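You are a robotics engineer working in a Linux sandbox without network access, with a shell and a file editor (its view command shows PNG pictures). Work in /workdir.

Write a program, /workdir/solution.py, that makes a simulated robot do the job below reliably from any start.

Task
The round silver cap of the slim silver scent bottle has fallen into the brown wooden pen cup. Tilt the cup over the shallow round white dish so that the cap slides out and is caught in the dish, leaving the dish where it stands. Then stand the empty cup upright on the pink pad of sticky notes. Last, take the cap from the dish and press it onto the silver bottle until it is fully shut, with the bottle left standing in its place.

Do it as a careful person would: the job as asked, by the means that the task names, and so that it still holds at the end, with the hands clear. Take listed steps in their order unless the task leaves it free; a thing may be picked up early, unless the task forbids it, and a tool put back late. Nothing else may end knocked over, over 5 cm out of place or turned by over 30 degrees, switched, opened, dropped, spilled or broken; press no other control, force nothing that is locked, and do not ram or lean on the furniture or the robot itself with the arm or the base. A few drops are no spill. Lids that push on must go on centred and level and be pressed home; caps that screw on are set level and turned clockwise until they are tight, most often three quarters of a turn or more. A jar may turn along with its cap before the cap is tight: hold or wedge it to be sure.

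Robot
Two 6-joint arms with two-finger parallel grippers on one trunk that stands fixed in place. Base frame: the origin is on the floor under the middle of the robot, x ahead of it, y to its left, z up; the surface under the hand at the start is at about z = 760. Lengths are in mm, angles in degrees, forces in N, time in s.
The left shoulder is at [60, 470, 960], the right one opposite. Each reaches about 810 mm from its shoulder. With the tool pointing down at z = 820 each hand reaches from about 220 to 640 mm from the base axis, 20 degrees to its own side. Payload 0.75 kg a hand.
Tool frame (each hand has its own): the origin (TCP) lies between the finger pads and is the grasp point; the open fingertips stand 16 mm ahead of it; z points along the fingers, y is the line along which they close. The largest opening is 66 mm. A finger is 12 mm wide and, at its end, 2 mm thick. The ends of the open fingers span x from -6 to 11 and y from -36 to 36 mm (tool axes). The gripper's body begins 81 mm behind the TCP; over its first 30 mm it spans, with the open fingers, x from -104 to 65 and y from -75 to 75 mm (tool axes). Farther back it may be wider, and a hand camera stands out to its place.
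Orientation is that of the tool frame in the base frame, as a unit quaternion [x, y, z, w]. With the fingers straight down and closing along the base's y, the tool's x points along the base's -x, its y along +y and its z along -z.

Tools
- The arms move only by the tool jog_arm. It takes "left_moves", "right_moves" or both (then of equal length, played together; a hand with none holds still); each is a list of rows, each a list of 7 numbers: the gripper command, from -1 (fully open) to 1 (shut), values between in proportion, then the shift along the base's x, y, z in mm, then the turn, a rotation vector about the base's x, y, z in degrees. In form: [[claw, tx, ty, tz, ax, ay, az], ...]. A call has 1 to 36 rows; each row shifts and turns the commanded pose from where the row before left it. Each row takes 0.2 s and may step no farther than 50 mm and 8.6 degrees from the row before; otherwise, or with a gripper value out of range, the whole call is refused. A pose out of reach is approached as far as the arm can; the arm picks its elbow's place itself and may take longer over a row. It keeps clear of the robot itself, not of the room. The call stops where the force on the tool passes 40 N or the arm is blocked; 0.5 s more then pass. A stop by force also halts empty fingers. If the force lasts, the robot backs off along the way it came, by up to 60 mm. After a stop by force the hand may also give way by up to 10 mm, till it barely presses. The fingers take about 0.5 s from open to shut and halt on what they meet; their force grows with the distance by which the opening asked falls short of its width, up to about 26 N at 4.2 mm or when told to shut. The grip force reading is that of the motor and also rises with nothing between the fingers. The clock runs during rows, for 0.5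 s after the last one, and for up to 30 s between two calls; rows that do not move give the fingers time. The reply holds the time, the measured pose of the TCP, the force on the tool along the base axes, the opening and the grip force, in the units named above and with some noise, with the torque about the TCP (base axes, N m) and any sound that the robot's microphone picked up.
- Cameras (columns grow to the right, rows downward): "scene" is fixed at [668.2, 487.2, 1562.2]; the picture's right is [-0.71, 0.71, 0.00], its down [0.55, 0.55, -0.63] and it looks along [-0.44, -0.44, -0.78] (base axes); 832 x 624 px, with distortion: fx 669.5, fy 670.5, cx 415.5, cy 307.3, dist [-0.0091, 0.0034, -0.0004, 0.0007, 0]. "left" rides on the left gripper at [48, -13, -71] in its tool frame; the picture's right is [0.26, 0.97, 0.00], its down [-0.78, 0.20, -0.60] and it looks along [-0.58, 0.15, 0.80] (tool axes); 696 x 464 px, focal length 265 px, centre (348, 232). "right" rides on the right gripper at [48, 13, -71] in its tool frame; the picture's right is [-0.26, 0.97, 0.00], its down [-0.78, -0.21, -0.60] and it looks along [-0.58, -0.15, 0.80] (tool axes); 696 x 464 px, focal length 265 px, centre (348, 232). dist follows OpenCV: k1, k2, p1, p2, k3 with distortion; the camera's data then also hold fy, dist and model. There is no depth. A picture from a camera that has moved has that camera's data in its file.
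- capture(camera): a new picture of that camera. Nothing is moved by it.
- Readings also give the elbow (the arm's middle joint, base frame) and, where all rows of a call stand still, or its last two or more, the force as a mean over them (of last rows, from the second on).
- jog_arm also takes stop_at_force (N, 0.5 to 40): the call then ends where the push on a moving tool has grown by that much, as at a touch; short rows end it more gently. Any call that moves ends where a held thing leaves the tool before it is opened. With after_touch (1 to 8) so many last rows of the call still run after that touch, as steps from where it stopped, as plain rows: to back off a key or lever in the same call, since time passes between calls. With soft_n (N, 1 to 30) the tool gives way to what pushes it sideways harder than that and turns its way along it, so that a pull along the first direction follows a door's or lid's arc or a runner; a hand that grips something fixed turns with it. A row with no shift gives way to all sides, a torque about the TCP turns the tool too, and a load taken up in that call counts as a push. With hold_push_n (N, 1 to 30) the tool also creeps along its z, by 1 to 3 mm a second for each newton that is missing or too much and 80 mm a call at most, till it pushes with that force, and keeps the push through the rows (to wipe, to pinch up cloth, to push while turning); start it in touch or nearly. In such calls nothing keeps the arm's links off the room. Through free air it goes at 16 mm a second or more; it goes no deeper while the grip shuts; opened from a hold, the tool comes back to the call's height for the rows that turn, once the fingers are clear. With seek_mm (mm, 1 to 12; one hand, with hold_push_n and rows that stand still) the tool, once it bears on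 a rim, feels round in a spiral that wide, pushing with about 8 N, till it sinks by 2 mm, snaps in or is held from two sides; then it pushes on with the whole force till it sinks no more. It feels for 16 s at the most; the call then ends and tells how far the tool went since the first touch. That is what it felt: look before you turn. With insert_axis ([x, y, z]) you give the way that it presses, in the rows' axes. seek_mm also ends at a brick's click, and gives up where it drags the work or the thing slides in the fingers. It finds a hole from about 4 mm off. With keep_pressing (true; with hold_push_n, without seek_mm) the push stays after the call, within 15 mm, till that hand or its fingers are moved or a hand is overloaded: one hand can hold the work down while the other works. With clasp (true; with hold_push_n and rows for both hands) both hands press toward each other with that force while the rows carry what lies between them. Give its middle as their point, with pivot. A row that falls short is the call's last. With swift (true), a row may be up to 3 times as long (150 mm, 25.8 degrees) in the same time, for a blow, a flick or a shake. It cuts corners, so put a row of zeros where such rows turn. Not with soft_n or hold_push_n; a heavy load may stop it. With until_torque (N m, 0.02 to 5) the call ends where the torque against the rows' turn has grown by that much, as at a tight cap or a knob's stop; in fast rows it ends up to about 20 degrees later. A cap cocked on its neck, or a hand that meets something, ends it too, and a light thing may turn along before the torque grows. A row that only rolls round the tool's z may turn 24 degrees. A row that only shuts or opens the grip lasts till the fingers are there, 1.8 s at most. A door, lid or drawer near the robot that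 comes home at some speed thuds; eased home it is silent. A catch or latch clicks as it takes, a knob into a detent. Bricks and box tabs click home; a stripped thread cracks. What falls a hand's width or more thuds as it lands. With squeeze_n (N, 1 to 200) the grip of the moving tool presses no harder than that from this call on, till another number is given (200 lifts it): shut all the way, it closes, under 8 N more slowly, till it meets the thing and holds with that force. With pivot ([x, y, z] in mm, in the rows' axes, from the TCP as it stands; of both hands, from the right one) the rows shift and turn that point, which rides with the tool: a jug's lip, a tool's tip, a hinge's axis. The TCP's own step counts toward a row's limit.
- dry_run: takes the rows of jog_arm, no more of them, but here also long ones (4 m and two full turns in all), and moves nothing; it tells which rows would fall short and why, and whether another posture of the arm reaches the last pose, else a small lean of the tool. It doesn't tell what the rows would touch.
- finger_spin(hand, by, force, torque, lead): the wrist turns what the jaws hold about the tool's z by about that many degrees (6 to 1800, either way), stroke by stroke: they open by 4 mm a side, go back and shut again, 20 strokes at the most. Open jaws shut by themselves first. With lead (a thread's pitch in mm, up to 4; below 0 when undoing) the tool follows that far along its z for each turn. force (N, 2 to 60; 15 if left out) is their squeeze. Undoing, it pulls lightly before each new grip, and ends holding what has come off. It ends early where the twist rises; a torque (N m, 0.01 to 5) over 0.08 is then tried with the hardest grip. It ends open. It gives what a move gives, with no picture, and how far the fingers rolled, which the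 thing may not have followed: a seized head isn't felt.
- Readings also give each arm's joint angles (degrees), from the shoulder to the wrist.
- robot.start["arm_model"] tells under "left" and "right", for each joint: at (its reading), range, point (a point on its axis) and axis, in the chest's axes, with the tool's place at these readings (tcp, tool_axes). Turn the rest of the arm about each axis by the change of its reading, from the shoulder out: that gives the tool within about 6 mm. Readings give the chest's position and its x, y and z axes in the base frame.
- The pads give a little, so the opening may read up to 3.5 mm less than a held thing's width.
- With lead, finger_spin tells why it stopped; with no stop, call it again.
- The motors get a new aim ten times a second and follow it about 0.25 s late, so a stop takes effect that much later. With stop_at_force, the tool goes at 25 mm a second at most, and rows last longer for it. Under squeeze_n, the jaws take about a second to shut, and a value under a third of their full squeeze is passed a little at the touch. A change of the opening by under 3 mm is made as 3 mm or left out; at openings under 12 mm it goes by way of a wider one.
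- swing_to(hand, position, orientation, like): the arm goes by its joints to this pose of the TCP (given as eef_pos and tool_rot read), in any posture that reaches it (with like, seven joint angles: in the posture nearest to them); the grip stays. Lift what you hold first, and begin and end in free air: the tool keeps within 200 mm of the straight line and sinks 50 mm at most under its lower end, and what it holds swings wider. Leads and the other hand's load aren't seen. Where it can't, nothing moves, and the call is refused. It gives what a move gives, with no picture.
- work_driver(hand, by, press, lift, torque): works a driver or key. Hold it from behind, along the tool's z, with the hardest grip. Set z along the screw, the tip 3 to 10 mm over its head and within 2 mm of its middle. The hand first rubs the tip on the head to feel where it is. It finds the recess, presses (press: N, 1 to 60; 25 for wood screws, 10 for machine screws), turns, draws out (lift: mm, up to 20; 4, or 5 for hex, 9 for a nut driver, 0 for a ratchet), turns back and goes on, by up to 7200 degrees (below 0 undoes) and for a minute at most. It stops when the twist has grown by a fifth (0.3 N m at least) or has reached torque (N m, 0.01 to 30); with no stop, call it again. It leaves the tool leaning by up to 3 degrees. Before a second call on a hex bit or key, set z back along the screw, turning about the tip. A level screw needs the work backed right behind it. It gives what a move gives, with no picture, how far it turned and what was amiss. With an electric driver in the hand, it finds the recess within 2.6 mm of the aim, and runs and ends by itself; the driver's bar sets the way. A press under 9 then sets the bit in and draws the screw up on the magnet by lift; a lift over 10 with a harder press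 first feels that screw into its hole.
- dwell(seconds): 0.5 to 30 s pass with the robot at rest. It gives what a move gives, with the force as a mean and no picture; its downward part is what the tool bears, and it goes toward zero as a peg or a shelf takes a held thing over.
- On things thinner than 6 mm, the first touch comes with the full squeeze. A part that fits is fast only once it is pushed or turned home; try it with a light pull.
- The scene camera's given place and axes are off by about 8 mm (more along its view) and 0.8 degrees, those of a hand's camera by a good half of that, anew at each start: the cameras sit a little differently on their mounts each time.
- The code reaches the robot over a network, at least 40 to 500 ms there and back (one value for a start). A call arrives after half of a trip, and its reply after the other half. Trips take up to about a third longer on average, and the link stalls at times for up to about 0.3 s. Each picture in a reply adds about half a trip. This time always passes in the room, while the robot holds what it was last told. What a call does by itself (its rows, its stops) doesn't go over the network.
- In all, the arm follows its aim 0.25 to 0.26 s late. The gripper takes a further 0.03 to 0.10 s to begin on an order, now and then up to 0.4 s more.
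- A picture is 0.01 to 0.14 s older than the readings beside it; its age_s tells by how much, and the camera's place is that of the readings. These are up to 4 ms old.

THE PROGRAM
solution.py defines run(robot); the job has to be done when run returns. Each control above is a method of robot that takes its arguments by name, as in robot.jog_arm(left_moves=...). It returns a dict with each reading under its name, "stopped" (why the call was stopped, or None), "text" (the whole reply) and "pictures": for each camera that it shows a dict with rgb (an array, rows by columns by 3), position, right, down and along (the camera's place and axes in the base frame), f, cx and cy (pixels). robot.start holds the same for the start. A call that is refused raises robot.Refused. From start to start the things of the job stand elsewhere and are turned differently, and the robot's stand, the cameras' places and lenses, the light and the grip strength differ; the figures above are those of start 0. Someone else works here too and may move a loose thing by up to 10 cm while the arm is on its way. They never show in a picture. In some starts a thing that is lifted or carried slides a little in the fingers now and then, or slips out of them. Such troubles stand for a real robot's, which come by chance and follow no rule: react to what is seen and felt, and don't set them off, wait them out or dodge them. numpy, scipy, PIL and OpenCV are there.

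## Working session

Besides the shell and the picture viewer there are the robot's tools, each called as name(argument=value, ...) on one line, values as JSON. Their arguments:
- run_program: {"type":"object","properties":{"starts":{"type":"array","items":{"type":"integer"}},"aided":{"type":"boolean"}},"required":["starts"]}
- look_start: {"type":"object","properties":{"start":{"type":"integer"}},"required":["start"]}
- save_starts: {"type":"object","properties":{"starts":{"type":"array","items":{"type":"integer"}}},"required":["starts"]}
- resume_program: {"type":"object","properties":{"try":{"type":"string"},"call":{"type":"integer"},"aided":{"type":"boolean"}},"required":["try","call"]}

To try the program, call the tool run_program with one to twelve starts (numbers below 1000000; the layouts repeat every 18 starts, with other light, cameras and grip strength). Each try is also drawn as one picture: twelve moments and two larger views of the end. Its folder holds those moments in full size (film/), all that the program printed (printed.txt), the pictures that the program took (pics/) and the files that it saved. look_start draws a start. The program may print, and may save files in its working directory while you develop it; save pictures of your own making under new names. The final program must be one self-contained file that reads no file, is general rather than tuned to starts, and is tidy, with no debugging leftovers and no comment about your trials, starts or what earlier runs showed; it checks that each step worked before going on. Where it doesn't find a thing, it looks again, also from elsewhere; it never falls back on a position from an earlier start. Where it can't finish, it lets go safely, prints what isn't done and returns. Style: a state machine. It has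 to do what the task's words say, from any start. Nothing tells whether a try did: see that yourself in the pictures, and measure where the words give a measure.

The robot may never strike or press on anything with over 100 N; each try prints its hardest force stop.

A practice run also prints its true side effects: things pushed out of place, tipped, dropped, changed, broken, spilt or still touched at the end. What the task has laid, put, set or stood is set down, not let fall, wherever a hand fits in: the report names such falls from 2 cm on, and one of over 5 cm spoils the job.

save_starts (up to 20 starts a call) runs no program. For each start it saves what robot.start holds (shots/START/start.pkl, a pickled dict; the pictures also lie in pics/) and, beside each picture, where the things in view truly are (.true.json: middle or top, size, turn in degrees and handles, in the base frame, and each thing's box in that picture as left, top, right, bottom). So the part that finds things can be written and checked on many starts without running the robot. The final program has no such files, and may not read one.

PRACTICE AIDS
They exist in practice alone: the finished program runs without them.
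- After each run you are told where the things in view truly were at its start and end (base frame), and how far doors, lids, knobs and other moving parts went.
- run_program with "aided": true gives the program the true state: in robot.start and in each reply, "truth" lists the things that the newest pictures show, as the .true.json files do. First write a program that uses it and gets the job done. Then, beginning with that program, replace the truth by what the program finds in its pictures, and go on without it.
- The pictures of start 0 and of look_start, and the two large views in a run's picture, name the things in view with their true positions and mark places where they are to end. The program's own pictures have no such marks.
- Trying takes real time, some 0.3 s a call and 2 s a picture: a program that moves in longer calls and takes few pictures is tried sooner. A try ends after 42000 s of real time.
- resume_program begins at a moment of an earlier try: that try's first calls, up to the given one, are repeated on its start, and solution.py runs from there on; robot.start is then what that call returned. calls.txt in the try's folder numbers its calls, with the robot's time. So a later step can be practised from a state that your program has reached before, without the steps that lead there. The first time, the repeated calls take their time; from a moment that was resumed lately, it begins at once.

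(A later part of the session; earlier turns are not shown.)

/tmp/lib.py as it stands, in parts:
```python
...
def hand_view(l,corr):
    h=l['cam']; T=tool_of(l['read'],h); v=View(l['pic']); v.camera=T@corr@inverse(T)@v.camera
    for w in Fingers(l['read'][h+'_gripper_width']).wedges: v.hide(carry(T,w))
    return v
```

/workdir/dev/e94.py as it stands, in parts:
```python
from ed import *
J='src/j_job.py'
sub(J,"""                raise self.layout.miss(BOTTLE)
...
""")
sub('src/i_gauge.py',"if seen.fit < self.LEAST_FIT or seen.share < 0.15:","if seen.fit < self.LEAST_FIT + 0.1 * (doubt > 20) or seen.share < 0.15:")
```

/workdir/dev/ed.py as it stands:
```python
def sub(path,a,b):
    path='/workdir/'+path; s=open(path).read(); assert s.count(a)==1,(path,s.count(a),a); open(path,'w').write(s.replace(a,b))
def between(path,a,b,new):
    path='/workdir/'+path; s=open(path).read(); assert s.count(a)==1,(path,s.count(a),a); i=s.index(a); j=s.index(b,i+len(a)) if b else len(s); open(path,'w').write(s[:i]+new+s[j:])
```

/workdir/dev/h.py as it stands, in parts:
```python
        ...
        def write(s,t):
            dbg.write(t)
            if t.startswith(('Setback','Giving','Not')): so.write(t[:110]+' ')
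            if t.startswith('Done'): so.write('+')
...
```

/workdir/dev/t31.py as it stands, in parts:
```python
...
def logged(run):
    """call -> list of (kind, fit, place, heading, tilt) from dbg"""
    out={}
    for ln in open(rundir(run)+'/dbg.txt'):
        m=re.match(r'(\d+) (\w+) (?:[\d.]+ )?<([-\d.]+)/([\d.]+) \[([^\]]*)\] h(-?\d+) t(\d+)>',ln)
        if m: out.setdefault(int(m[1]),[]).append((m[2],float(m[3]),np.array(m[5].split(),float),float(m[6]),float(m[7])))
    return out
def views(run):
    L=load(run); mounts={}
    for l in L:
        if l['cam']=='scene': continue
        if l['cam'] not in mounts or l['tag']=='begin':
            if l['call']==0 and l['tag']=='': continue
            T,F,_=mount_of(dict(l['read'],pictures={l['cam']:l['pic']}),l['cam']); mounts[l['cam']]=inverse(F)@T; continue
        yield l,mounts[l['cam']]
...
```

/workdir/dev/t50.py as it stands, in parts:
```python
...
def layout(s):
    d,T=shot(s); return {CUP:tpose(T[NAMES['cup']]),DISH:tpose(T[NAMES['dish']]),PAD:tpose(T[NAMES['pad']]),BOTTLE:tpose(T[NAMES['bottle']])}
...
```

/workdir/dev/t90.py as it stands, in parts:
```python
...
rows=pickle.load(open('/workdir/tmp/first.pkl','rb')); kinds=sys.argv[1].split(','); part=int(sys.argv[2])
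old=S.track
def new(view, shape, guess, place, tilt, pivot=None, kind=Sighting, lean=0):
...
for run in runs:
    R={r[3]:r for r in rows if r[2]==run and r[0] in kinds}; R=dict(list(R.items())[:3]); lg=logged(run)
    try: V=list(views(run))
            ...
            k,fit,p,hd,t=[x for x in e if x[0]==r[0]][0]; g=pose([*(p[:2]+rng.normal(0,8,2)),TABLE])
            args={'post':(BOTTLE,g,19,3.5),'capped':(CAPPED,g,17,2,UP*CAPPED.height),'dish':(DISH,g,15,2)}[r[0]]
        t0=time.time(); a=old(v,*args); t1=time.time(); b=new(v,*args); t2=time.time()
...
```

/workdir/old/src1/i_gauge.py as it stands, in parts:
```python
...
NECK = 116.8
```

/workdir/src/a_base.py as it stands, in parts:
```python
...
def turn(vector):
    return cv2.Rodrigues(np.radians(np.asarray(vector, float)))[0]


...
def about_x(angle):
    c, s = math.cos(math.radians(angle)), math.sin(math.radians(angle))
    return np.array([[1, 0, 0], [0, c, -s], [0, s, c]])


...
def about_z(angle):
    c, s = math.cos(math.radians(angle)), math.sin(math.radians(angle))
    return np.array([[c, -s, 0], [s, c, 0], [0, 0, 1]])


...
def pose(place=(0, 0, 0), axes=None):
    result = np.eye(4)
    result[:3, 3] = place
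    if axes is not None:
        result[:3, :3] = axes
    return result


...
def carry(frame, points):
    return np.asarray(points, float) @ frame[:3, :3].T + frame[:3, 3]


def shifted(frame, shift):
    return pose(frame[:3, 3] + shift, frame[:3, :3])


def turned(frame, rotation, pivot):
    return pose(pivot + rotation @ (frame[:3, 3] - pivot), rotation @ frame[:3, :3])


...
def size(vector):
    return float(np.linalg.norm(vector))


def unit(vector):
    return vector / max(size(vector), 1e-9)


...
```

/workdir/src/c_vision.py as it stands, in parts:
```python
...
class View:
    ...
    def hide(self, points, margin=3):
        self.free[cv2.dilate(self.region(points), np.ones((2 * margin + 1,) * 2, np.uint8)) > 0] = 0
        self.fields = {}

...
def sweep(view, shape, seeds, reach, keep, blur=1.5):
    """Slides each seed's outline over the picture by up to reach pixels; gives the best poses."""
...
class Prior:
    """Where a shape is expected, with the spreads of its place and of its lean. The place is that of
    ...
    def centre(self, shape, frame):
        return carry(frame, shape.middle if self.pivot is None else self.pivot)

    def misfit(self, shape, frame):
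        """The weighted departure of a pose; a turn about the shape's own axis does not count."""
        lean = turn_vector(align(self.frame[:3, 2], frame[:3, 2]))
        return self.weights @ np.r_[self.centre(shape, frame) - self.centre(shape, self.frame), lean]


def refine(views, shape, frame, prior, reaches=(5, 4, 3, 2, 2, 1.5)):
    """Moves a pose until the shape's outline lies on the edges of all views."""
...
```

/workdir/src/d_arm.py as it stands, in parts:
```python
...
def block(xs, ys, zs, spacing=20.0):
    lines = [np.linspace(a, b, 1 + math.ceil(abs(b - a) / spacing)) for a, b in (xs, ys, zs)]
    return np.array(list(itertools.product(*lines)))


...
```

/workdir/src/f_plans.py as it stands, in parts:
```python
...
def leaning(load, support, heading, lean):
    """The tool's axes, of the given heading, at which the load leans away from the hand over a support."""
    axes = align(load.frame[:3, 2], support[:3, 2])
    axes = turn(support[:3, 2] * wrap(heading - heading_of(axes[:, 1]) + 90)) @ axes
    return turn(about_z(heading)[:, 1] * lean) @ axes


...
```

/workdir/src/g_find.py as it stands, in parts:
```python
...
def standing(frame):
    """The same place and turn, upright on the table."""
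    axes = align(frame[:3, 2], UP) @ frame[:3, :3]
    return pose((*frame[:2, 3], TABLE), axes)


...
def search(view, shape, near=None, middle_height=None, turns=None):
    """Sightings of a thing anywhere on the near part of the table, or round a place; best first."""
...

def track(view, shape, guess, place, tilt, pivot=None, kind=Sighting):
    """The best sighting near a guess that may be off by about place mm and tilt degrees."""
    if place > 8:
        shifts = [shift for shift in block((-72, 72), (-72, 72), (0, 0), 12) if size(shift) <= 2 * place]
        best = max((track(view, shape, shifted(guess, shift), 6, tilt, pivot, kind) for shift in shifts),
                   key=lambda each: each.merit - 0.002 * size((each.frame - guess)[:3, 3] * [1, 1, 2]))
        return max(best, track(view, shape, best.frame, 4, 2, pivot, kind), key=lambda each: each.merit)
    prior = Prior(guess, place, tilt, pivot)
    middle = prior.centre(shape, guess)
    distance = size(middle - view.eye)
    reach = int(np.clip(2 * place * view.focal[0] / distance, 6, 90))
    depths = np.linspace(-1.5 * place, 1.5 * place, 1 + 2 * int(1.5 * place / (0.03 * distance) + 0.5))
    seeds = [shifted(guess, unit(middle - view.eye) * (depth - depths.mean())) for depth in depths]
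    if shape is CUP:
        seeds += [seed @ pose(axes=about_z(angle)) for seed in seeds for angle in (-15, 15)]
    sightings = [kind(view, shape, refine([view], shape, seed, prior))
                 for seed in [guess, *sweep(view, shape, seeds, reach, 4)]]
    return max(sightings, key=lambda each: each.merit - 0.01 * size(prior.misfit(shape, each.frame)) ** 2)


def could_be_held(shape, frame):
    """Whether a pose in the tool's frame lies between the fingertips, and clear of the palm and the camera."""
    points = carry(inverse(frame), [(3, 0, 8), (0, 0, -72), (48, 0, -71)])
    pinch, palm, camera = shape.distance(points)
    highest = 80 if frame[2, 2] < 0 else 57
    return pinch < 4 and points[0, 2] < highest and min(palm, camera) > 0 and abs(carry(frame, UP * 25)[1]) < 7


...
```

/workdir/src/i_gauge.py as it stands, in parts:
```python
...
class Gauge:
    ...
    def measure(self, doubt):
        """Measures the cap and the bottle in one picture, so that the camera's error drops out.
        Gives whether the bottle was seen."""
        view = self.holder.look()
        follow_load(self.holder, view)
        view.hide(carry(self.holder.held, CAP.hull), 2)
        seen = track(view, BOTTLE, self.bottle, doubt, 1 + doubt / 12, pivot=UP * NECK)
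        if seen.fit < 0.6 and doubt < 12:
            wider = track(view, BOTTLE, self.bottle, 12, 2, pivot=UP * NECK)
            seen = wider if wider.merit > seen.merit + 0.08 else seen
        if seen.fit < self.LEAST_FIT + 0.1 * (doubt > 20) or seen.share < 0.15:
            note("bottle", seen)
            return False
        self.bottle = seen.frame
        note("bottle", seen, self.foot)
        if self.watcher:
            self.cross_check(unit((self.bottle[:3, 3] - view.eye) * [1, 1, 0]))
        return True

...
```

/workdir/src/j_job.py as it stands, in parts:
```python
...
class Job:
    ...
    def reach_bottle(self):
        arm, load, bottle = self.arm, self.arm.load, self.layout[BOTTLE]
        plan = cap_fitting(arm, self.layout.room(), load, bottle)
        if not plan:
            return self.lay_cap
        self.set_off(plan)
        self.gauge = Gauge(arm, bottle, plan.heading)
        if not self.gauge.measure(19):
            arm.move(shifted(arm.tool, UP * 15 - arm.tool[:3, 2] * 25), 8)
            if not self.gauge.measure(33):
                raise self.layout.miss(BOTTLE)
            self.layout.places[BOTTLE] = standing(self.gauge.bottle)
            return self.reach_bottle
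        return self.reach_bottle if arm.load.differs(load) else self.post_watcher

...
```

```bash
cd /workdir/dev; cat ed.py; cp ../src/g_find.py ../tmp/g_old.py; python3 - <<'E'
from ed import *
s=open('/workdir/src/g_find.py').read()
a=s.index('def track('); b=s.index('def could_be_held')
s=s[:a]+'''def seeds_near(view, shape, prior, place, lean=0.0):
    """The expected pose, and the likeliest others within twice place mm of it, some of them leaning."""
    middle = prior.centre(shape, prior.frame)
    distance = size(middle - view.eye)
    reach = int(np.clip(2 * place * view.focal[0] / distance, 6, 90))
    depths = np.linspace(-1.5 * place, 1.5 * place, 1 + 2 * int(1.5 * place / (0.03 * distance) + 0.5))
    seeds = [shifted(prior.frame, unit(middle - view.eye) * (depth - depths.mean())) for depth in depths]
    if shape is CUP:
        seeds += [seed @ pose(axes=about_z(angle)) for seed in seeds for angle in (-15, 15)]
    elif lean and shape in (BOTTLE, CAPPED):
        seeds += [turned(seed, turn(about_z(way)[:, 0] * lean), prior.centre(shape, seed))
                  for seed in seeds for way in range(0, 360, 60)]
    return [prior.frame, *sweep(view, shape, seeds, reach, 4)]


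def track(view, shape, guess, place, tilt, pivot=None, kind=Sighting):
    """The best sighting near a guess that may be off by about place mm and tilt degrees."""
    if place > 8:
        priors = [Prior(shifted(guess, shift), 6, tilt, pivot) for shift in block((-75, 75), (-75, 75), (-15, 15), 15)
                  if size(shift * [1, 1, 1.3]) <= 2.2 * place]
        found = [kind(view, shape, refine([view], shape, seed, Prior(seed, 6, tilt, pivot)))
                 for prior in priors for seed in seeds_near(view, shape, prior, 6, 2 * tilt)]
        best = max(found, key=lambda each: each.merit - 0.002 * size((each.frame - guess)[:3, 3] * [1, 1, 2]))
        return max(best, track(view, shape, best.frame, 4, 2, pivot, kind), key=lambda each: each.merit)
    prior = Prior(guess, place, tilt, pivot)
    found = [kind(view, shape, refine([view], shape, seed, prior)) for seed in seeds_near(view, shape, prior, place)]
    return max(found, key=lambda each: each.merit - 0.01 * size(prior.misfit(shape, each.frame)) ** 2)


'''+s[b:]
open('/workdir/src/g_find.py','w').write(s)
s=open('t90.py').read()
a=s.index('old=S.track'); b=s.index('rng=')
s=s[:a]+'''new=S.track
src=open('/workdir/tmp/g_old.py').read(); ns=dict(S.__dict__); exec(src[src.index('def track('):src.index('def could_be_held')],ns); old=ns['track']
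'''+s[b:]
s=s.replace("'dish':(DISH,g,15,2)}","'dish':(DISH,g,15,2),'pad':(PAD,pose(g[:3,3],about_z(0)),17,2)}")
s=s.replace("R=dict(list(R.items())[:3])","R=dict(list(R.items())[:int(sys.argv[3])])")
open('t90.py','w').write(s)
E
(OMP_NUM_THREADS=1 timeout 570 python3 t90.py post,capped,dish 0 4 > ../tmp/a0.txt 2>&1 &  OMP_NUM_THREADS=1 timeout 570 python3 t90.py post,capped,dish 1 4 > ../tmp/a1.txt 2>&1; wait); cat ../tmp/a0.txt ../tmp/a1.txt | wc -l;  cat ../tmp/a0.txt ../tmp/a1.txt | python3 -c "
import sys,re,numpy as np
for ln in sys.stdin:
    m=re.search(r'logged (\S+) old (\S+)/\S+ new (\S+)/\S+ \[([^\]]*)\]',ln)
    if not m: print(ln); continue
    if abs(float(m[2])-float(m[3]))>0.03 or np.linalg.norm(np.array(m[4].split(),float))>4: print(ln,end='')
"; tail -5 ../tmp/a0.txt
```

```text
def sub(path,a,b):
    path='/workdir/'+path; s=open(path).read(); assert s.count(a)==1,(path,s.count(a),a); open(path,'w').write(s.replace(a,b))
def between(path,a,b,new):
    path='/workdir/'+path; s=open(path).read(); assert s.count(a)==1,(path,s.count(a),a); i=s.index(a); j=s.index(b,i+len(a)) if b else len(s); open(path,'w').write(s[:i]+new+s[j:])
134
045_20 65 dish logged 0.81 old 0.79/0.94 new 0.80/0.94 [ 2.94  2.6  -1.34] lean 2 2 0.8s 1.0s
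046_206 121 post logged 0.58 old 0.59/1.00 new 0.61/1.00 [-6.53 -3.55  0.88] lean 1 4 2.6s 6.6s
047_209 81 dish logged 0.72 old 0.62/0.66 new 0.65/0.69 [ 6.5  -8.98  0.03] lean 2 4 0.7s 1.0s
047_211 89 post logged 0.47 old 0.43/1.00 new 0.48/1.00 [ -2.34 -36.82  11.43] lean 12 6 2.8s 7.1s
043_13 88 post logged 0.46 old 0.41/1.00 new 0.47/1.00 [-0.55 -1.55 -0.29] lean 7 10 2.7s 7.2s
043_16 97 post logged 0.46 old 0.46/1.00 new 0.62/1.00 [-9.46 16.92  6.65] lean 7 5 2.8s 7.5s
047_215 126 post logged 0.62 old 0.62/1.00 new 0.62/1.00 [0.1  0.25 0.  ] lean 1 2 3.0s 7.8s
047_217 66 dish logged 0.95 old 0.95/0.90 new 0.95/0.90 [ 0.05  0.03 -0.  ] lean 3 3 0.8s 1.1s
047_217 95 dish logged 1.02 old 0.86/0.61 new 0.87/0.60 [-1.07  0.29  0.04] lean 5 4 0.7s 1.1s
047_217 105 dish logged 0.95 old 0.94/0.79 new 0.95/0.79 [ 0.42 -0.4  -0.03] lean 2 2 0.7s 1.0s
047_217 136 post logged 0.60 old 0.60/1.00 new 0.60/1.00 [-0.08 -0.24  0.08] lean 1 1 2.6s 7.0s
```

```bash
cd /workdir/dev; python3 - <<'E'
from ed import *
sub('src/i_gauge.py',"or seen.share < 0.15:","or seen.share < (0.35 if doubt > 12 else 0.15):")
sub('src/j_job.py',"self.layout.places[BOTTLE] = standing(self.gauge.bottle)","self.layout.places[BOTTLE] = pose((*carry(self.gauge.bottle, UP * NECK)[:2], TABLE))")
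E
cat > t91.py <<'E'
from t31 import *
for run,calls,g in (('46_203',(130,141,152),None),('47_203',(175,177,181,195,199),None)):
    lg=logged(run)
    for l,m in views(run):
        if l['call'] in calls:
            v=hand_view(l,m); k,fit,p,hd,t=[x for x in lg[l['call']] if x[0]=='load'][0]; v.hide(carry(pose(p,aim(hd,t-90)),CAP.hull),2)
            for d in (19,33):
                t0=time.time(); s=track(v,BOTTLE,pose([500,-172,TABLE]),d,1+d/12,pivot=UP*NECK); print(run,l['call'],d,'%.2f/%.2f'%(s.fit,s.share),s.frame[:3,3],'%.0fs'%(time.time()-t0),flush=True)
E
python3 t91.py; cat ../solution.py; cat h.py | head -60
```

```text
46_203 130 19 0.73/0.48 [ 528.66 -198.35  770.78] 8s
46_203 130 33 0.73/0.48 [ 528.57 -198.28  770.77] 25s
46_203 141 19 0.66/0.54 [ 526.78 -197.54  770.45] 8s
46_203 141 33 0.67/0.54 [ 527.02 -196.95  770.44] 26s
46_203 152 19 0.72/0.52 [ 528.42 -196.65  770.77] 7s
46_203 152 33 0.73/0.51 [ 528.39 -197.4   770.72] 25s
47_203 175 19 0.36/0.73 [ 502.12 -173.32  751.29] 8s
47_203 175 33 0.63/0.54 [ 526.64 -197.18  771.25] 24s
47_203 177 19 0.56/0.80 [ 529.14 -196.28  773.45] 6s
47_203 177 33 0.57/0.80 [ 529.13 -196.36  773.66] 19s
47_203 181 19 0.76/0.25 [ 470.25 -159.18  762.57] 6s
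47_203 181 33 0.59/0.77 [ 530.03 -192.4   776.21] 18s
47_203 195 19 0.89/0.23 [ 464.01 -162.31  764.16] 6s
47_203 195 33 0.56/0.76 [ 527.68 -195.42  775.25] 19s
47_203 199 19 0.38/0.86 [ 532.47 -206.85  769.87] 7s
47_203 199 33 0.56/0.85 [ 524.27 -201.09  769.07] 21s
import sys; sys.path.insert(0,'/workdir/dev')
from h import run
"""Harness: runs the Job with logging; truth is only printed, never used."""
import sys; sys.path.insert(0,'/workdir/dev')
from lib import *
import traceback
N=dict(cup='wooden pen cup',dish='trinket dish',pad='sticky notes',bottle='silver scent bottle',cap='silver bottle cap')
SHOW=dict(down='cup pad cap',cup='cup',load='*',pad='pad cup',stood='cup pad',moved='cup dish pad bottle cap',cap='cap',dish='dish',tilt='cup cap dish',glitter='cap dish',bottle='rel',cross='rel',hooked='rel',level='rel',capped='rel',push='rel',lift='rel')
def fmt(w):
    if isinstance(w,S.Sighting): return f'<{w.fit:.2f}/{w.share:.2f} {w.frame[:3,3].round(1)} h{heading_of(w.frame[:3,2]):.0f} t{angle_between(w.frame[:3,2],UP):.0f}>'
    if isinstance(w,S.Move): return f"{w.arm.name} {w.path[-1].round()} spare {w.spare:.0f} pitch {90-angle_between(w.end[:3,2],-UP):.0f} "+' '.join(f'{k}={getattr(w,k):.0f}' for k in('heading','lean','rest','opening') if hasattr(w,k))
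    if isinstance(w,tuple): return ' '.join(map(fmt,w))
    if isinstance(w,(float,np.floating)): return f'{w:.2f}'
    if isinstance(w,np.ndarray): return str(w.round(1))
    return str(w)
def start(robot,Job=None,first=None,peek=True):
    so=sys.stdout; dbg=open('dbg.txt','w',buffering=1); spy=Spy(robot); job=(Job or S.Job)(spy); trail=[]; aided='truth' in robot.start; k=[0]
    def tell(keys):
        T=spy.truth; out=[]
        for key in keys.split():
            if key=='*': key=S.NAMES[job.arm.load.shape]
            if key=='rel' and N['cap'] in T and N['bottle'] in T: c,b=T[N['cap']],T[N['bottle']]; out.append(f"{np.array(c['centre'])-b['centre']+[0,0,40]} t{c['tilt']} b{b['tilt']}")
            elif N.get(key) in T: out.append(f"{key} {T[N[key]]['centre']} t{T[N[key]].get('tilt')}")
        return ' '.join(out)
    def note(what,*w):
        if what=='state': spy.tag=w[0]; print('--',w[0],spy.calls,job.rig.readings['time'],file=dbg); return
        if what=='trail': trail.append('%.1f,%.1f,%.1f(%.0f)'%(*w[0],w[1],w[2])); return
        if what=='hooked': print('   ',*trail[-12:],file=dbg); trail.clear()
        if aided and peek:
            if what=='tilt' and w[0] in(90,130,153): job.rig.picture('scene')
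            elif what=='tilt': return
            if what in('push','lift'):
                k[0]+=1
                if k[0]%4==0: job.arm.look()
        print(spy.calls,what,*map(fmt,w),'|',tell(SHOW.get(what,'')),file=dbg)
    class Tee:
        def write(s,t):
            dbg.write(t)
            if t.startswith(('Setback','Giving','Not')): so.write(t[:110]+' ')
            if t.startswith('Done'): so.write('+')
        def flush(s): pass
    S.note=note; sys.stdout=Tee()
    if first: job.begin=types.MethodType(first,job)
    try: job.run()
    except Exception: traceback.print_exc(file=dbg); print(traceback.format_exc()[-300:],file=so)
    finally: sys.stdout=so
def run(robot):
    import experiments
    start(robot,experiments.BY_START.get(int(os.getcwd().split('start')[-1])) if 'start' in os.getcwd() else None)
```

run_program(starts=[203], aided=true)

```text
start 203: the program ran to its end; ended at 405 s after 215 calls; force stops 0; side effects: none; picture: runs/048_start203/film.png
truly, at the start (base frame, mm): wooden pen cup middle [479.0, 24.0, 812.0], turned -53.0 degrees; trinket dish middle [406.0, -117.0, 772.0], turned -71.0 degrees; sticky notes middle [458.0, 144.0, 765.0], turned -135.0 degrees; silver scent bottle middle [514.0, -184.0, 819.0], turned -45.0 degrees; mobile phone middle [625.0, 275.0, 765.0], turned 76.0 degrees
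truly, at the end (base frame, mm): wooden pen cup middle [459.0, 142.0, 822.0], turned -39.0 degrees; trinket dish middle [406.0, -117.0, 772.0], turned -71.0 degrees; sticky notes middle [458.0, 144.0, 765.0], turned -135.0 degrees; silver scent bottle middle [513.0, -184.0, 819.0], turned -46.0 degrees; silver bottle cap middle [513.0, -184.0, 886.0], turned -156.0 degrees; teaspoon middle [590.0, -520.0, 767.0], turned -78.0 degrees
truly, parts that move: dial turns from 0 (shut) to 355 (open) degrees: 0 at the start, 0 to 0 on the way, 0 at the end
+++
```

```bash
cd /workdir; ls runs/047_start211 runs/047_start211/film; for s in 211 216 217; do tail -4 runs/047_start$s/dbg.txt | cut -c1-250; done
```

```text
runs/047_start211:
calls.txt
dbg.txt
film
film.png
log.pks
moves.pks
pics
printed.txt
solution.py

runs/047_start211/film:
00_0s.png
01_26s.png
02_45s.png
03_62s.png
04_86s.png
05_106s.png
06_128s.png
07_150s.png
08_196s.png
09_238s.png
10_297s.png
11_342s.png
158 moved [] | cup [413.0, 410.0, 822.0] t0 dish [347.0, 86.0, 772.0] t0 pad [411.0, 409.0, 765.0] t0 bottle [459.0, -36.0, 819.0] t0 cap [459.0, -36.0, 886.0] t0
Done: tilting the cap out of the cup into the dish
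Done: standing the cup on the pad
Done: pressing the cap home on the bottle
351 moved [] | cup [422.0, 357.0, 822.0] t0 dish [405.0, 81.0, 772.0] t0 pad [421.0, 358.0, 765.0] t0 bottle [357.0, -25.0, 819.0] t0 cap [357.0, -25.0, 886.0] t0
Done: tilting the cap out of the cup into the dish
Done: standing the cup on the pad
Done: pressing the cap home on the bottle
199 moved [] | cup [368.0, 565.0, 822.0] t0 dish [344.0, 154.0, 772.0] t0 pad [368.0, 562.0, 765.0] t0 bottle [362.0, -66.0, 819.0] t0 cap [362.0, -66.0, 886.0] t0
Done: tilting the cap out of the cup into the dish
Done: standing the cup on the pad
Done: pressing the cap home on the bottle
```

```bash
cd /workdir; cat src/d_arm.py src/e_room.py; sed -n 1,170p src/f_plans.py
```

```text
# ---------------------------------------------------------------- the arms

class Setback(Exception):
    """A step did not go as planned."""


def block(xs, ys, zs, spacing=20.0):
    lines = [np.linspace(a, b, 1 + math.ceil(abs(b - a) / spacing)) for a, b in (xs, ys, zs)]
    return np.array(list(itertools.product(*lines)))


def straight(start, end, pace=15.0):
    """Poses along a straight move, without the first; pace is the mm from one to the next."""
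    shift, spin = difference(start, end)
    count = max(1, math.ceil(max(size(shift), 4 * size(spin)) / pace))
    return [pose(start[:3, 3] + shift * k / count, turn(spin * k / count) @ start[:3, :3])
            for k in range(1, count + 1)]


def blend(start, end, pace=2.5):
    """Postures along an even move of all joints, without the first."""
    count = max(1, math.ceil(np.abs((end - start) * [1, 1, 1, 0.4, 0.6, 0.4]).max() / pace))
    return [start + (end - start) * k / count for k in range(1, count + 1)]


class Chain:
    """An arm's geometry. A posture is: waist, shoulder, elbow, forearm roll, wrist, tool roll.
    The elbow stays well bent, because near full stretch its friction reads as a large force."""
    UPPER, FOREARM, HAND, CROOK = 305.94, 300.0, 200.0, 11.31
    LOW = np.array([-170, -99, 44, -168, -100, -168])
    HIGH = np.array([170, 65, 170, 168, 120, 168])

    def __init__(self, name):
        self.name, self.sign = name, -1 if name == "left" else 1
        self.shoulder = np.array([60.0, -470.0 * self.sign, 960.0])
        self.blocks = [block((-31, 31), (-68, 68), (-105, -72)), block((-104, -50), (-23, 23), (-125, -88), 12),
                       block((42, 65), (4 * self.sign, 26 * self.sign), (-90, -68)),
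                       block((-25, 25), (-35, 35), (-225, -125), 25)]
        self.body = np.vstack(self.blocks)

    def links(self, posture):
        """The elbow, the wrist and the tool's pose."""
        waist = about_z(self.sign * posture[0])
        forearm = waist @ about_y(posture[1] + posture[2])
        elbow = self.shoulder + waist @ about_y(posture[1] + self.CROOK)[:, 2] * self.UPPER
        wrist = elbow + forearm[:, 2] * self.FOREARM
        axes = forearm @ about_z(self.sign * posture[3]) @ about_y(posture[4]) @ about_z(self.sign * posture[5])
        return elbow, wrist, pose(wrist + axes[:, 2] * self.HAND, axes)

    def forward(self, posture):
        return self.links(posture)[2]

    def postures(self, frame, spare=0.0):
        """The postures that reach a pose with at least spare degrees left to every limit."""
        reach = frame[:3, 3] - frame[:3, 2] * self.HAND - self.shoulder
        cosine = (reach @ reach - self.UPPER ** 2 - self.FOREARM ** 2) / (2 * self.UPPER * self.FOREARM)
        if abs(cosine) > 1:
            return []
        bend = math.acos(cosine)
        upper = math.degrees(math.atan2(math.hypot(reach[0], reach[1]), reach[2])
                             - math.atan2(self.FOREARM * math.sin(bend), self.UPPER + self.FOREARM * cosine))
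        waist, bend = heading_of(reach), math.degrees(bend)
        hand = (about_z(waist) @ about_y(upper + bend)).T @ frame[:3, :3]
        wrist = math.degrees(math.acos(min(1.0, max(-1.0, hand[2, 2]))))
        roll, spin = heading_of(hand[:, 2]), heading_of((-hand[2, 0], hand[2, 1]))
        found = [np.array([self.sign * waist, upper - self.CROOK, bend + self.CROOK, self.sign * wrap(roll + flip),
                           wrist * side, self.sign * wrap(spin + flip)]) for flip, side in ((0, 1), (180, -1))]
        return [posture for posture in found if self.leeway(posture) >= spare]

    def leeway(self, posture):
        return min((posture - self.LOW).min(), (self.HIGH - posture).min())

    def posture(self, frame, near, spare=0.0):
        return min(self.postures(frame, spare), key=lambda found: np.abs(found - near).sum(), default=None)

    def trace(self, frames, start, spare=0.0):
        """The postures along a run of poses, or None where the arm cannot follow it smoothly."""
        path = [start]
        for frame in frames:
            posture = self.posture(frame, path[-1], spare)
            if posture is None or np.abs(posture - path[-1]).max() > 50:
                return None
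            path.append(posture)
        return path[1:]

    def balls(self, posture):
        """Balls that cover the forearm and the hand, with some room to spare."""
        elbow, wrist, tool = self.links(posture)
        hand = [((0, 0, -10), 50), ((0, 40, -80), 70), ((0, -40, -80), 70), ((-70, 0, -105), 60),
                ((50, 13 * self.sign, -80), 50), ((0, 0, -150), 70)]
        forearm = [(place, 70) for place in np.linspace(wrist, elbow, 5)]
        return [(carry(tool, place), radius) for place, radius in hand] + forearm

    def radial(self, point):
        return heading_of(point - self.shoulder)


class Arm(Chain):
    """Moves an arm. Friction leaves each joint a dead band, so the commands lead the motion."""
    HALF_BAND = np.array([0.1, 1.22, 0.38, 0.1, 0.2, 0.1])
    STRAIGHT_WRIST = 8.0

    def __init__(self, rig, name):
        super().__init__(name)
        self.rig, self.claw, self.lead = rig, -1.0, np.zeros(6)
        self.mount, self.load = np.eye(4), None

    def reading(self, name):
        return self.rig.readings[f"{self.name}_{name}"]

    @property
    def tool(self):
        return pose(self.reading("eef_pos"), Rotation.from_quat(self.reading("tool_rot")).as_matrix())

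    @property
    def held(self):
        return self.tool @ self.load.frame

    @property
    def opening(self):
        return self.reading("gripper_width")

    @property
    def joints(self):
        coarse = np.delete(np.array(self.reading("joint angles"), float), 2)
        fine = self.posture(self.tool, coarse, -30)
        return coarse if fine is None or np.abs(fine - coarse).max() > 4 else fine

    def parts(self):
        """Sets of points whose hulls cover the arm and what it holds."""
        elbow, wrist, tool = self.links(self.joints)
        cube = block(*[(-40, 40)] * 3, 80)
        limbs = [np.vstack([cube + a, cube + b]) for a, b in ((self.shoulder, elbow), (elbow, wrist))]
        hand = [*self.blocks, *Fingers(self.opening).wedges, *([self.load.points] if self.load else [])]
        return limbs + [carry(tool, points) for points in hand]

    def in_band(self, lead):
        return np.clip(lead, -self.HALF_BAND, self.HALF_BAND)

    def send(self, rows, **options):
        rows = [[float(value) for value in (self.claw, *row)] for row in rows]
        return self.rig.call("jog_arm", **{self.name + "_moves": rows}, **options)

    def drive(self, path, **options):
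        """Runs through postures that lie close together. Gives the reason if it was stopped."""
        here = self.joints
        frames = [self.forward(here + self.lead)]
        for before, after in zip([here, *path], path):
            self.lead = self.in_band(self.lead + 8 * (after - before))
            frames += straight(frames[-1], self.forward(after + self.lead), 30)
        rows = [np.concatenate(difference(a, b)) for a, b in zip(frames, frames[1:])]
        for first in range(0, len(rows), 36):
            stopped = self.send(rows[first:first + 36], **options)
            if stopped:
                return stopped
        return None

    def swing(self, posture):
        frame, lead = self.forward(posture), np.sign(posture - self.joints) * self.HALF_BAND
        stopped = self.rig.call("swing_to", hand=self.name, position=frame[:3, 3].tolist(),
                                orientation=Rotation.from_matrix(frame[:3, :3]).as_quat().tolist(),
                                like=np.insert(posture, 2, 0).tolist())
        self.lead = lead
        return stopped

    def run(self, path):
        """Follows a path of postures, and swings by the joints where the wrist is nearly straight."""
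        bent = [self.is_bent(before, after) for before, after in zip([self.joints, *path], path)]
        first = 0
        while first < len(path):
            end = next((k for k in range(first, len(path)) if bent[k] != bent[first]), len(path))
            if bent[first]:
                stopped = self.drive(path[first:end])
            else:
                end, stopped = self.swing_along(path, first, min(end, first + 10))
            if stopped:
                raise Setback(f"the {self.name} arm was stopped ({stopped})")
            if size(self.tool[:3, 3] - self.forward(path[end - 1])[:3, 3]) > 45:
                raise Setback(f"the {self.name} arm fell short of its aim")
            first = end

    def swing_along(self, path, first, end):
        """Swings to the posture before end, or to one near it if that is refused."""
        for other in (end, end + 2, end + 4, end - 2, end + 7):
            if first < other <= len(path):
                with contextlib.suppress(Setback):
                    return other, self.swing(path[other - 1])
        return end, self.drive(path[first:end])

    def is_bent(self, before, after):
        return before[4] * after[4] > 0 and min(abs(before[4]), abs(after[4])) > self.STRAIGHT_WRIST

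    def line(self, frame, pace=15.0):
        path = self.trace(straight(self.tool, frame, pace), self.joints, -4)
        if path is None:
            raise Setback(f"the {self.name} arm cannot make a straight move")
        return path

    def move(self, frame, pace=15.0, within=None):
        """Goes straight to a pose; with within, it then corrects until it is that near."""
        stopped = self.drive(self.line(frame, pace))
        if stopped:
            raise Setback(f"the {self.name} arm was stopped ({stopped})")
        if within:
            self.settle(frame, within)

    def lower(self, frame):
        """Goes slowly towards a pose, and stops at a touch. Friction may hold it up early, so it tries again."""
        for force in (13, 16, 20):
            self.drive(self.line(frame, 3), stop_at_force=force)
            if self.tool[2, 3] < frame[2, 3] + 5:
                return

    def settle(self, frame, within):
        for _ in range(8):
            shift, spin = difference(self.tool, frame)
            if size(shift) < within and size(spin) < 1.2 + within / 2:
                return
            self.nudge(0.85 * shift, 0.85 * spin)

    def nudge(self, shift, spin):
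        """A small step that puts place before turn, and spares the sticky shoulder if it can."""
        here = self.joints
        start, weights = self.forward(here), np.array([1, 1, 1, 0.7, 0.7, 0.7])
        slopes = np.array([np.concatenate(difference(start, self.forward(here + step))) * 100 * weights
                           for step in np.eye(6) / 100]).T
        for damping in (0.05, 1e4):
            step = np.linalg.solve(slopes.T @ slopes + np.diag([0.05, damping, 0.05, 0.05, 0.05, 0.05]),
                                   slopes.T @ (np.r_[shift, spin] * weights))
            if abs(step[1]) > 0.3:
                break
        self.command(here + step + self.in_band(self.lead + 8 * step))

    def brace(self, frame):
        """Takes up the dead bands on the side of a coming move to a pose."""
        here = self.joints
        self.command(here + 0.9 * self.in_band(8 * (self.line(frame)[-1] - here)))

    def creep(self, shift, spin=(0, 0, 0)):
        """A small step of the command as it stands."""
        tool = self.tool
        self.command(self.line(shifted(turned(tool, turn(spin), tool[:3, 3]), shift))[-1] + self.lead)

    def command(self, posture):
        """Sets the joints' commands near where they are, and notes how far the joints lag behind."""
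        frames = [self.forward(self.joints + self.lead)]
        frames += straight(frames[0], self.forward(posture), 30)
        stopped = self.send([np.concatenate(difference(a, b)) for a, b in zip(frames, frames[1:])])
        self.lead = self.in_band(posture - self.joints)
        if stopped:
            raise Setback(f"the {self.name} arm was stopped in a small step")

    def grip(self, opening, **options):
        self.claw = 1 - opening / 33
        self.send([np.zeros(6)] * 3, **options)

    def look(self):
        view = View(self.rig.picture(self.name))
        tool = self.tool
        view.camera = tool @ self.mount @ inverse(tool) @ view.camera
        for wedge in Fingers(self.opening).wedges:
            view.hide(carry(tool, wedge))
        return view

    def calibrate(self):
        """Finds how the camera sits on its mount from where it shows the fingers."""
        view, tool, fingers = View(self.rig.picture(self.name)), self.tool, Fingers(self.opening)
        seeds = [shifted(tool, depth * unit(tool[:3, 3] - view.eye)) for depth in range(-9, 10, 3)]
        fits = [refine([view], fingers, seed, Prior(tool, 5, 0.5)) for seed in sweep(view, fingers, seeds, 35, 3)]
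        best = max(fits, key=lambda fit: view.agreement(fingers, fit)[0])
        self.mount = inverse(best) @ tool
        note("mount", view.agreement(fingers, best)[0], self.mount[:3, 3])


class Rig:
    """The robot and its latest readings."""

    def __init__(self, robot):
        self.robot, self.readings, self.sounds = robot, robot.start, []
        self.arms = [Arm(self, "left"), Arm(self, "right")]

    def other(self, arm):
        return self.arms[arm is self.arms[0]]

    def ask(self, control, **arguments):
        try:
            reply = getattr(self.robot, control)(**arguments)
        except self.robot.Refused as refusal:
            raise Setback(f"{control} was refused ({refusal})") from refusal
        self.sounds += re.findall(r"heard: *(.*)", reply["text"])
        return reply

    def call(self, control, **arguments):
        """Moves the robot. Gives the reason if it was stopped."""
        self.readings = self.ask(control, **arguments)
        return self.readings["stopped"]

    def heard(self, sound):
        return any(sound in each for each in self.sounds)

    def picture(self, camera):
        return self.ask("capture", camera=camera)["pictures"][camera]


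# ---------------------------------------------------------------- keeping clear

def finger_corners(opening):
    """Sets of points on both fingers in the tool's frame, each with the room that it needs."""
    depths = np.array([16, 8, 0, -8, -16, -27, -38, -50, -70])
    sides = np.interp(depths, [-70, -25, 16], [-28, -17, -3]), np.interp(depths, [-70, -15, 16], [28, 14.5, 8.5])
    faces = np.interp(depths, [-70, -25, -10], [6, 4, 0]), np.interp(depths, [-50, -15, 16], [30, 15.5, 2.5])
    points = np.vstack([np.c_[x, sign * (opening / 2 + y), depths] for x in sides for y in faces for sign in (1, -1)])
    needs = np.interp(points[:, 2], [-50, -15, 16], [8, 4, 1])
    return [(points[needs == need], need) for need in np.unique(needs)]


class Load:
    """A held thing, its pose in the tool's frame, and how well that fitted the last picture."""

    def __init__(self, shape, frame, fit=math.inf):
        self.shape, self.frame, self.fit = shape, frame, fit
        rings = np.linspace(0, shape.height, 2 + int(shape.height / 20))
        radii = np.interp(rings, shape.profile[:, 1], shape.profile[:, 0])
        self.points = carry(frame, np.vstack([shape.hull] + [ring_points(r, z, 12)[0] for r, z in zip(radii, rings)]))

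    def differs(self, other):
        """Whether it sits so differently in the fingers that a plan made for the other does not hold."""
        shift = carry(self.frame - other.frame, self.shape.middle)
        return size(shift) > 5 or angle_between(self.frame[:3, 2], other.frame[:3, 2]) > 5


class Room:
    """What a hand has to keep clear of: the table, the robot's own deck, the things of the job,
    the unknown clutter that may stand farther off than back, and balls that cover the other arm."""
    DECK_EDGE, DECK_TOP = 195.0, 835.0
    LOW_CLUTTER, TALL_CLUTTER = 12.0, 130.0

    def __init__(self, things, back, balls=()):
        self.things = {shape: inverse(frame) for shape, frame in things.items()}
        self.back, self.balls = back, balls

    def gaps(self, points, skip=()):
        """How near the points come to each obstacle."""
        x, z = points[..., 0], points[..., 2]
        found = {"table": z - TABLE, "deck": np.maximum(x - self.DECK_EDGE, z - self.DECK_TOP),
                 "clutter": np.maximum(self.back - x, z - TABLE - self.TALL_CLUTTER)}
        found |= {shape: shape.distance(carry(into, points))
                  for shape, into in self.things.items() if shape not in skip}
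        if self.balls:
            found["arm"] = np.array([np.linalg.norm(points - place, axis=-1) - radius for place, radius in self.balls])
        return {obstacle: float(gaps.min()) for obstacle, gaps in found.items()}

    def margins(self, arm, path, opening=66.0, load=None, touching=()):
        """The room to spare from each obstacle along a path; fingers and load may meet the things in touching."""
        links = [arm.links(posture) for posture in path]
        tools = np.array([tool for _, _, tool in links])

        def placed(points):
            return points @ tools[:, :3, :3].transpose(0, 2, 1) + tools[:, None, :3, 3]

        parts = [(np.array([np.linspace(wrist, elbow, 8) for elbow, wrist, _ in links]), 45, ())]
        parts += [(placed(points), need, touching) for points, need in finger_corners(opening)]
        parts += [(placed(load.points), 0, touching)] if load else []
        spare = {obstacle: gap - (self.LOW_CLUTTER if obstacle == "table" else 8)
                 for obstacle, gap in self.gaps(placed(arm.body)).items()}
        for points, need, skip in parts:
            for obstacle, gap in self.gaps(points, skip).items():
                spare[obstacle] = min(spare[obstacle], gap - need)
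        return spare

    def clearance(self, *arguments, **options):
        return min(self.margins(*arguments, **options).values())


def raised(arm, posture, lift):
    """A posture with the tool higher up, drawn in towards the shoulder as far as need be."""
    frame = arm.forward(posture)
    inward = unit((arm.shoulder - arm.links(posture)[1]) * [1, 1, 0])
    for draw in (0, 20, 50):
        found = arm.posture(shifted(frame, UP * lift + inward * draw), posture)
        if found is not None:
            return found
    return posture - [0, lift / 8, 0, 0, 0, 0]


def route(arm, room, start, goal, opening=66.0, load=None, steepest=180.0):
    """A path through free air, over whatever is in the way, or None. It comes
    close to an obstacle only if its ends do, and leans the load by steepest at most."""
    ends = room.margins(arm, [start, goal], opening, load)
    best, best_merit = None, -math.inf
    for first, last in ((0, 0), (40, 0), (0, 40), (40, 40), (100, 0), (0, 100), (100, 40), (40, 100), (100, 100),
                        (170, 100), (100, 170), (170, 170)):
        corners = [start, *[raised(arm, p, lift) for p, lift in ((start, first), (goal, last)) if lift], goal]
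        path = [posture for a, b in zip(corners, corners[1:]) for posture in blend(a, b)]
        leans = [angle_between((arm.forward(p) @ load.frame)[:3, 2], UP) for p in path] if load else [0]
        spare = room.margins(arm, path, opening, load)
        if max(leans) > max(steepest, leans[0] + 3) or any(spare[each] < min(ends[each] - 2, 6) for each in ends):
            continue
        midway = room.margins(arm, path[3:-3], opening, load) if len(path) > 6 else ends
        lack = (sum(max(0.0, min(ends[each] - 2, 35) - spare[each]) for each in ends)
                + sum(max(0.0, 35 - gap) for gap in midway.values()) * (len(path) > 6))
        if -lack - 0.15 * len(path) > best_merit:
            best, best_merit = path, -lack - 0.15 * len(path)
            if lack < 1:
                break
    return best


# ---------------------------------------------------------------- plans

POURING_TILTS = (50, 70, 90, 100, 110, 120, 130, 138, 146, 153)
CAP_HOLDS = {0: 4, 12: 1, 25: 0, 37: 1, 47: 3, 55: 6}
TURNING_HOLDS = list(itertools.product((0, 25, -25, 40, 52, -45, -60), (0, 180)))
CAP_RESTS = [aim(heading, 0)[:, 2] for heading in range(0, 360, 15)] + [UP]
STANDING_LEANS, LYING_LEAN = (0, 5, 10, 15, 20), 84
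HOOKING_LEAN, SLANT = 17.0, 0.4
BERTH = 10.0


class Move:
    """A straight approach that an arm can make: its postures, its first and last pose, and its merit."""

    def __init__(self, arm, path, spare, berth):
        self.arm, self.path, self.spare, self.berth = arm, path, spare, berth
        self.start, self.end = arm.forward(path[0]), arm.forward(path[-1])
        leeway = min(arm.leeway(posture) for posture in path)
        wrist = min(abs(posture[4]) for posture in path)
        stretch = max(0.0, *(66 - posture[2] for posture in path))
        twist = abs(path[-1][3]) + abs(path[-1][5])
        close_by = np.abs(path[0] - arm.joints).max() < 25
        self.merit = (min(spare, 8) + 0.6 * min(berth, 30) - 18 + 5 * close_by
                      + 0.3 * min(leeway, 30) + 0.5 * min(wrist, 25) - 0.3 * stretch - 0.01 * twist)

    def lead_into(self, following):
        """Bends the wrist to the side that leaves the shorter way to the following move, if it can."""
        start = self.arm.posture(self.start, following.path[0], 6)
        path = self.arm.trace([self.arm.forward(posture) for posture in self.path[1:]], start, 6)
        if path:
            self.path = [start, *path]


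def feasible(arm, room, frames, opening, load=None, touching=(), least=0.0):
    """The better way for an arm to run through the poses with room to spare, or None.
    Things that topple get a wider berth."""
    if not arm.postures(frames[-1], 8):
        return None
    moves, margins = [], None
    for start in arm.postures(frames[0], 6):
        path = arm.trace(frames[1:], start, 6)
        if path is not None and min(abs(posture[4]) for posture in [start, *path]) > arm.STRAIGHT_WRIST + 2:
            margins = margins or room.margins(arm, [start, *path], opening, load, touching)
            berth = min(margins.get(shape, 30) if shape not in touching else 30 for shape in (CUP, BOTTLE, CAPPED))
            if min(margins.values()) < least or berth < BERTH:
                return None
            moves.append(Move(arm, [start, *path], min(margins.values()), berth))
    return best_of(moves)


def best_of(plans):
    return max((plan for plan in plans if plan), key=lambda plan: plan.merit, default=None)


def cup_approach(grasp, axis=UP):
    inward = unit(np.cross(grasp[:3, 1], axis))
    return [shifted(grasp, axis * rise - inward * back) for back, rise in ((92, 20), (55, 7), (25, 2), (0, 0))]


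def cup_grasps(arm, room, cup):
    """Grasps from the side, as high up as the cup is slim enough, with the fingers on two of its corners."""
    for side, skew, (pitch, height) in itertools.product(range(6), (0, -5, 5), ((35, 40), (31, 41), (41, 38))):
        axes = aim(60 * side + skew, pitch)
        grasp = cup @ pose(UP * height - axes @ [3, 0, 4], axes)
        if grasp[2, 2] > -0.5:
            continue
        move = feasible(arm, room, cup_approach(grasp, cup[:3, 2]), 66, touching=[CUP])
        if move and arm.trace([shifted(grasp, UP * 20)], move.path[-1], 6):
            move.merit -= 0.5 * abs(skew) + 0.2 * abs(pitch - 35)
            yield move


def leaning(load, support, heading, lean):
    """The tool's axes, of the given heading, at which the load leans away from the hand over a support."""
    axes = align(load.frame[:3, 2], support[:3, 2])
    axes = turn(support[:3, 2] * wrap(heading - heading_of(axes[:, 1]) + 90)) @ axes
    return turn(about_z(heading)[:, 1] * lean) @ axes


def stood(load, foot, heading, lean):
    """The tool's pose at which the held cup stands on a foot."""
    axes = leaning(load, foot, heading, lean)
    return pose(foot[:3, 3] + UP * 0.3 * lean - axes @ load.frame[:3, 3], axes)


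def pad_top(pad):
    return shifted(pad, pad[:3, 2] * PAD.height)


def cup_stand(arm, room, load, foot, leans=STANDING_LEANS):
    """How to set the held cup down and draw the hand away, beginning where the camera sees the place past the cup.
    If the cup has turned so far that the hand would meet the table, it is set down with a lean and rights itself."""
    for lean in leans:
        moves = []
        for heading in arm.radial(foot[:3, 3]) + np.arange(-75, 76, 15):
            down = stood(load, foot, heading, lean)
            for cost, start in ((0, (-40, 80, 35)), (0, (-40, -80, 35)), (8, (-55, 0, 32))):
                frames = [shifted(down, about_z(heading) @ shift) for shift in (start, UP * 22, UP * (1 + lean / 20))]
                move = feasible(arm, room, frames, 56, load, touching=[PAD], least=-1.0)
                away = move and arm.trace(cup_approach(down, (down @ load.frame)[:3, 2])[::-1], move.path[-1], 6)
                if away and room.clearance(arm, away) > -2 and min(abs(step[4]) for step in away) > arm.STRAIGHT_WRIST:
                    move.foot, move.heading, move.lean, move.merit = foot, heading, lean, move.merit - cost
                    moves.append(move)
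        if moves:
            return best_of(moves)
    return None


def free_spots(room, near):
    """Places on the table where the cup can stand well clear of the other things, the nearest first."""
    spots = [np.r_[near[:2], TABLE], *block((340, 500), (-200, 280), (TABLE, TABLE), 40)]
    free = [spot for spot in spots
            if all(shape.distance(carry(into, spot + UP * 5)) > 55 for shape, into in room.things.items())]
    return [pose(spot) for spot in sorted(free, key=lambda spot: size(spot - near))]


def tipped(load, heading, pitch, side, tilt):
    """The tool's axes at which the held cup leans by tilt, rolled over to the given side.
    As long as its mouth is up, the cup is kept from leaning its weight back towards the palm."""
    axis = load.frame[:3, 2]
    balanced = math.degrees(math.asin(-axis[2] * math.cos(math.radians(tilt))))
    lowest = min(max(pitch, balanced), 178 - tilt - math.degrees(math.asin(-axis[2])))
    down = math.radians(lowest)
    cosine = (math.cos(math.radians(tilt)) + axis[2] * math.sin(down)) / (math.hypot(*axis[:2]) * math.cos(down))
    return aim(heading, lowest, side * math.degrees(math.acos(np.clip(cosine, -1, 1))) - heading_of(-axis))


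def cup_pour(arm, room, load, dish):
    """A roll of the cup through POURING_TILTS, with its lip low over the dish and aimed at its middle."""
    mouth = carry(load.frame, UP * CUP.height)
    moves = []
    radial = arm.radial(dish[:3, 3])
    for heading, pitch, side in itertools.product(radial + np.arange(-60, 61, 15), (0, 11, 22), (1, -1)):
        frames, heights = [], []
        for tilt in POURING_TILTS:
            axes = tipped(load, heading, pitch, side, tilt)
            axis = axes @ load.frame[:3, 2]
            lip = axes @ mouth + unit(axis * axis[2] - UP) * 25
            height = np.interp(tilt, [50, 90, 110], [150, 65, 42])
            frame = pose(dish[:3, 3] - unit(axis * [1, 1, 0]) * 28 + UP * height - lip, axes)
            points = carry(frame, np.vstack([arm.body, load.points]))
            for _ in range(3):
                rise = max(0.0, 12 - min(room.gaps(points, [BOTTLE]).values()))
                frame, points, height = shifted(frame, UP * rise), points + UP * rise, height + rise
            frames.append(frame)
            heights.append(height)
        move = feasible(arm, room, frames, 56, load, least=-1.0)
        if move:
            move.merit -= 0.3 * heights[-5] + heights[-2]
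            moves.append(move)
    return best_of(moves)


def overlook(arm, room, place, earlier=(), rolls=(0, -130, 130)):
    """A pose from which the hand's camera looks steeply down on a place, past the fingers,
    and if possible not along one of the earlier lines of sight."""
    moves = []
    for swing, pitch, roll, distance in itertools.product((0, -25, 25), (85, 72, 58, 45), rolls, (70, 110)):
        axes = aim(arm.radial(place) + swing, pitch, roll)
        move = feasible(arm, room, [pose(place + UP * 20 - axes @ [-15, 0, distance], axes)], 66, least=15)
        if move and move.berth > 25:
            move.sight = axes @ [-63, -13 * arm.sign, 71 + distance]
            move.merit -= (0.4 * abs(angle_between(move.sight, -UP) - 32) + 0.2 * distance + 0.03 * abs(roll)
                           + sum(max(0.0, 30 - angle_between(move.sight, sight)) for sight in earlier))
            moves.append(move)
    return best_of(moves)


def lookout(arm, room, place):
    """A pose, higher than any of the things, from which the hand's camera sees the table round a place."""
```

```bash
cd /workdir/dev; cat build.py; python3 build.py; python3 -m pyflakes ../tmp/final.py 2>&1 | head; python3 - <<'E'
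import ast,re,collections
src=open('/workdir/tmp/final.py').read(); t=ast.parse(src)
words=collections.Counter(re.findall(r'[A-Za-z_]\w*',src))
for n in ast.walk(t):
    if isinstance(n,(ast.FunctionDef,ast.ClassDef)) and words[n.name]<2 and not n.name.startswith('__'): print('unused def',n.name)
    if isinstance(n,ast.Attribute) and isinstance(n.ctx,ast.Store) and not any(isinstance(m,ast.Attribute) and m.attr==n.attr and isinstance(m.ctx,ast.Load) for m in ast.walk(t)): print('unused attr',n.attr)
    if isinstance(n,ast.FunctionDef):
        st={m.id for m in ast.walk(n) if isinstance(m,ast.Name) and isinstance(m.ctx,ast.Store)}|{a.arg for a in n.args.args}
        ld={m.id for m in ast.walk(n) if isinstance(m,ast.Name) and isinstance(m.ctx,ast.Load)}
        u=st-ld-{'_','self'}
        if u: print('unused var',n.name,u)
for n in t.body:
    if isinstance(n,ast.Assign):
        for m in ast.walk(n.targets[0]):
            if isinstance(m,ast.Name) and words[m.id]<2: print('unused const',m.id)
    if isinstance(n,ast.Import):
        for a in n.names:
            if words[a.asname or a.name]<2: print('unused import',a.name)
E
```

```text
"""Builds the self-contained solution from src/."""
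import glob,re,sys
parts=[open(f).read().strip('\n') for f in sorted(glob.glob('/workdir/src/[a-z]_*.py'))]
text='\n\n\n'.join(parts)+'\n'
text=''.join(ln for ln in text.splitlines(True) if not ln.strip().startswith('note('))
assert 'note(' not in text
compile(text,'solution','exec')
for k,ln in enumerate(text.splitlines()):
    if len(ln)>120: print('long',k+1,len(ln),ln.strip()[:60])
open(sys.argv[1] if len(sys.argv)>1 else '/workdir/tmp/final.py','w').write(text)
print(len(text.splitlines()),'lines')
2278 lines
python3.13: No module named pyflakes
unused def about_x
unused var wall {'heights'}
unused var outline {'eye'}
```

```bash
cd /workdir/dev; python3 - <<'E'
from ed import *
between('src/a_base.py','def about_x(angle):','def about_y','')
E
python3 build.py && cp ../tmp/final.py ../solution.py && cp -r ../src ../old/src11
```

```text
2273 lines
```

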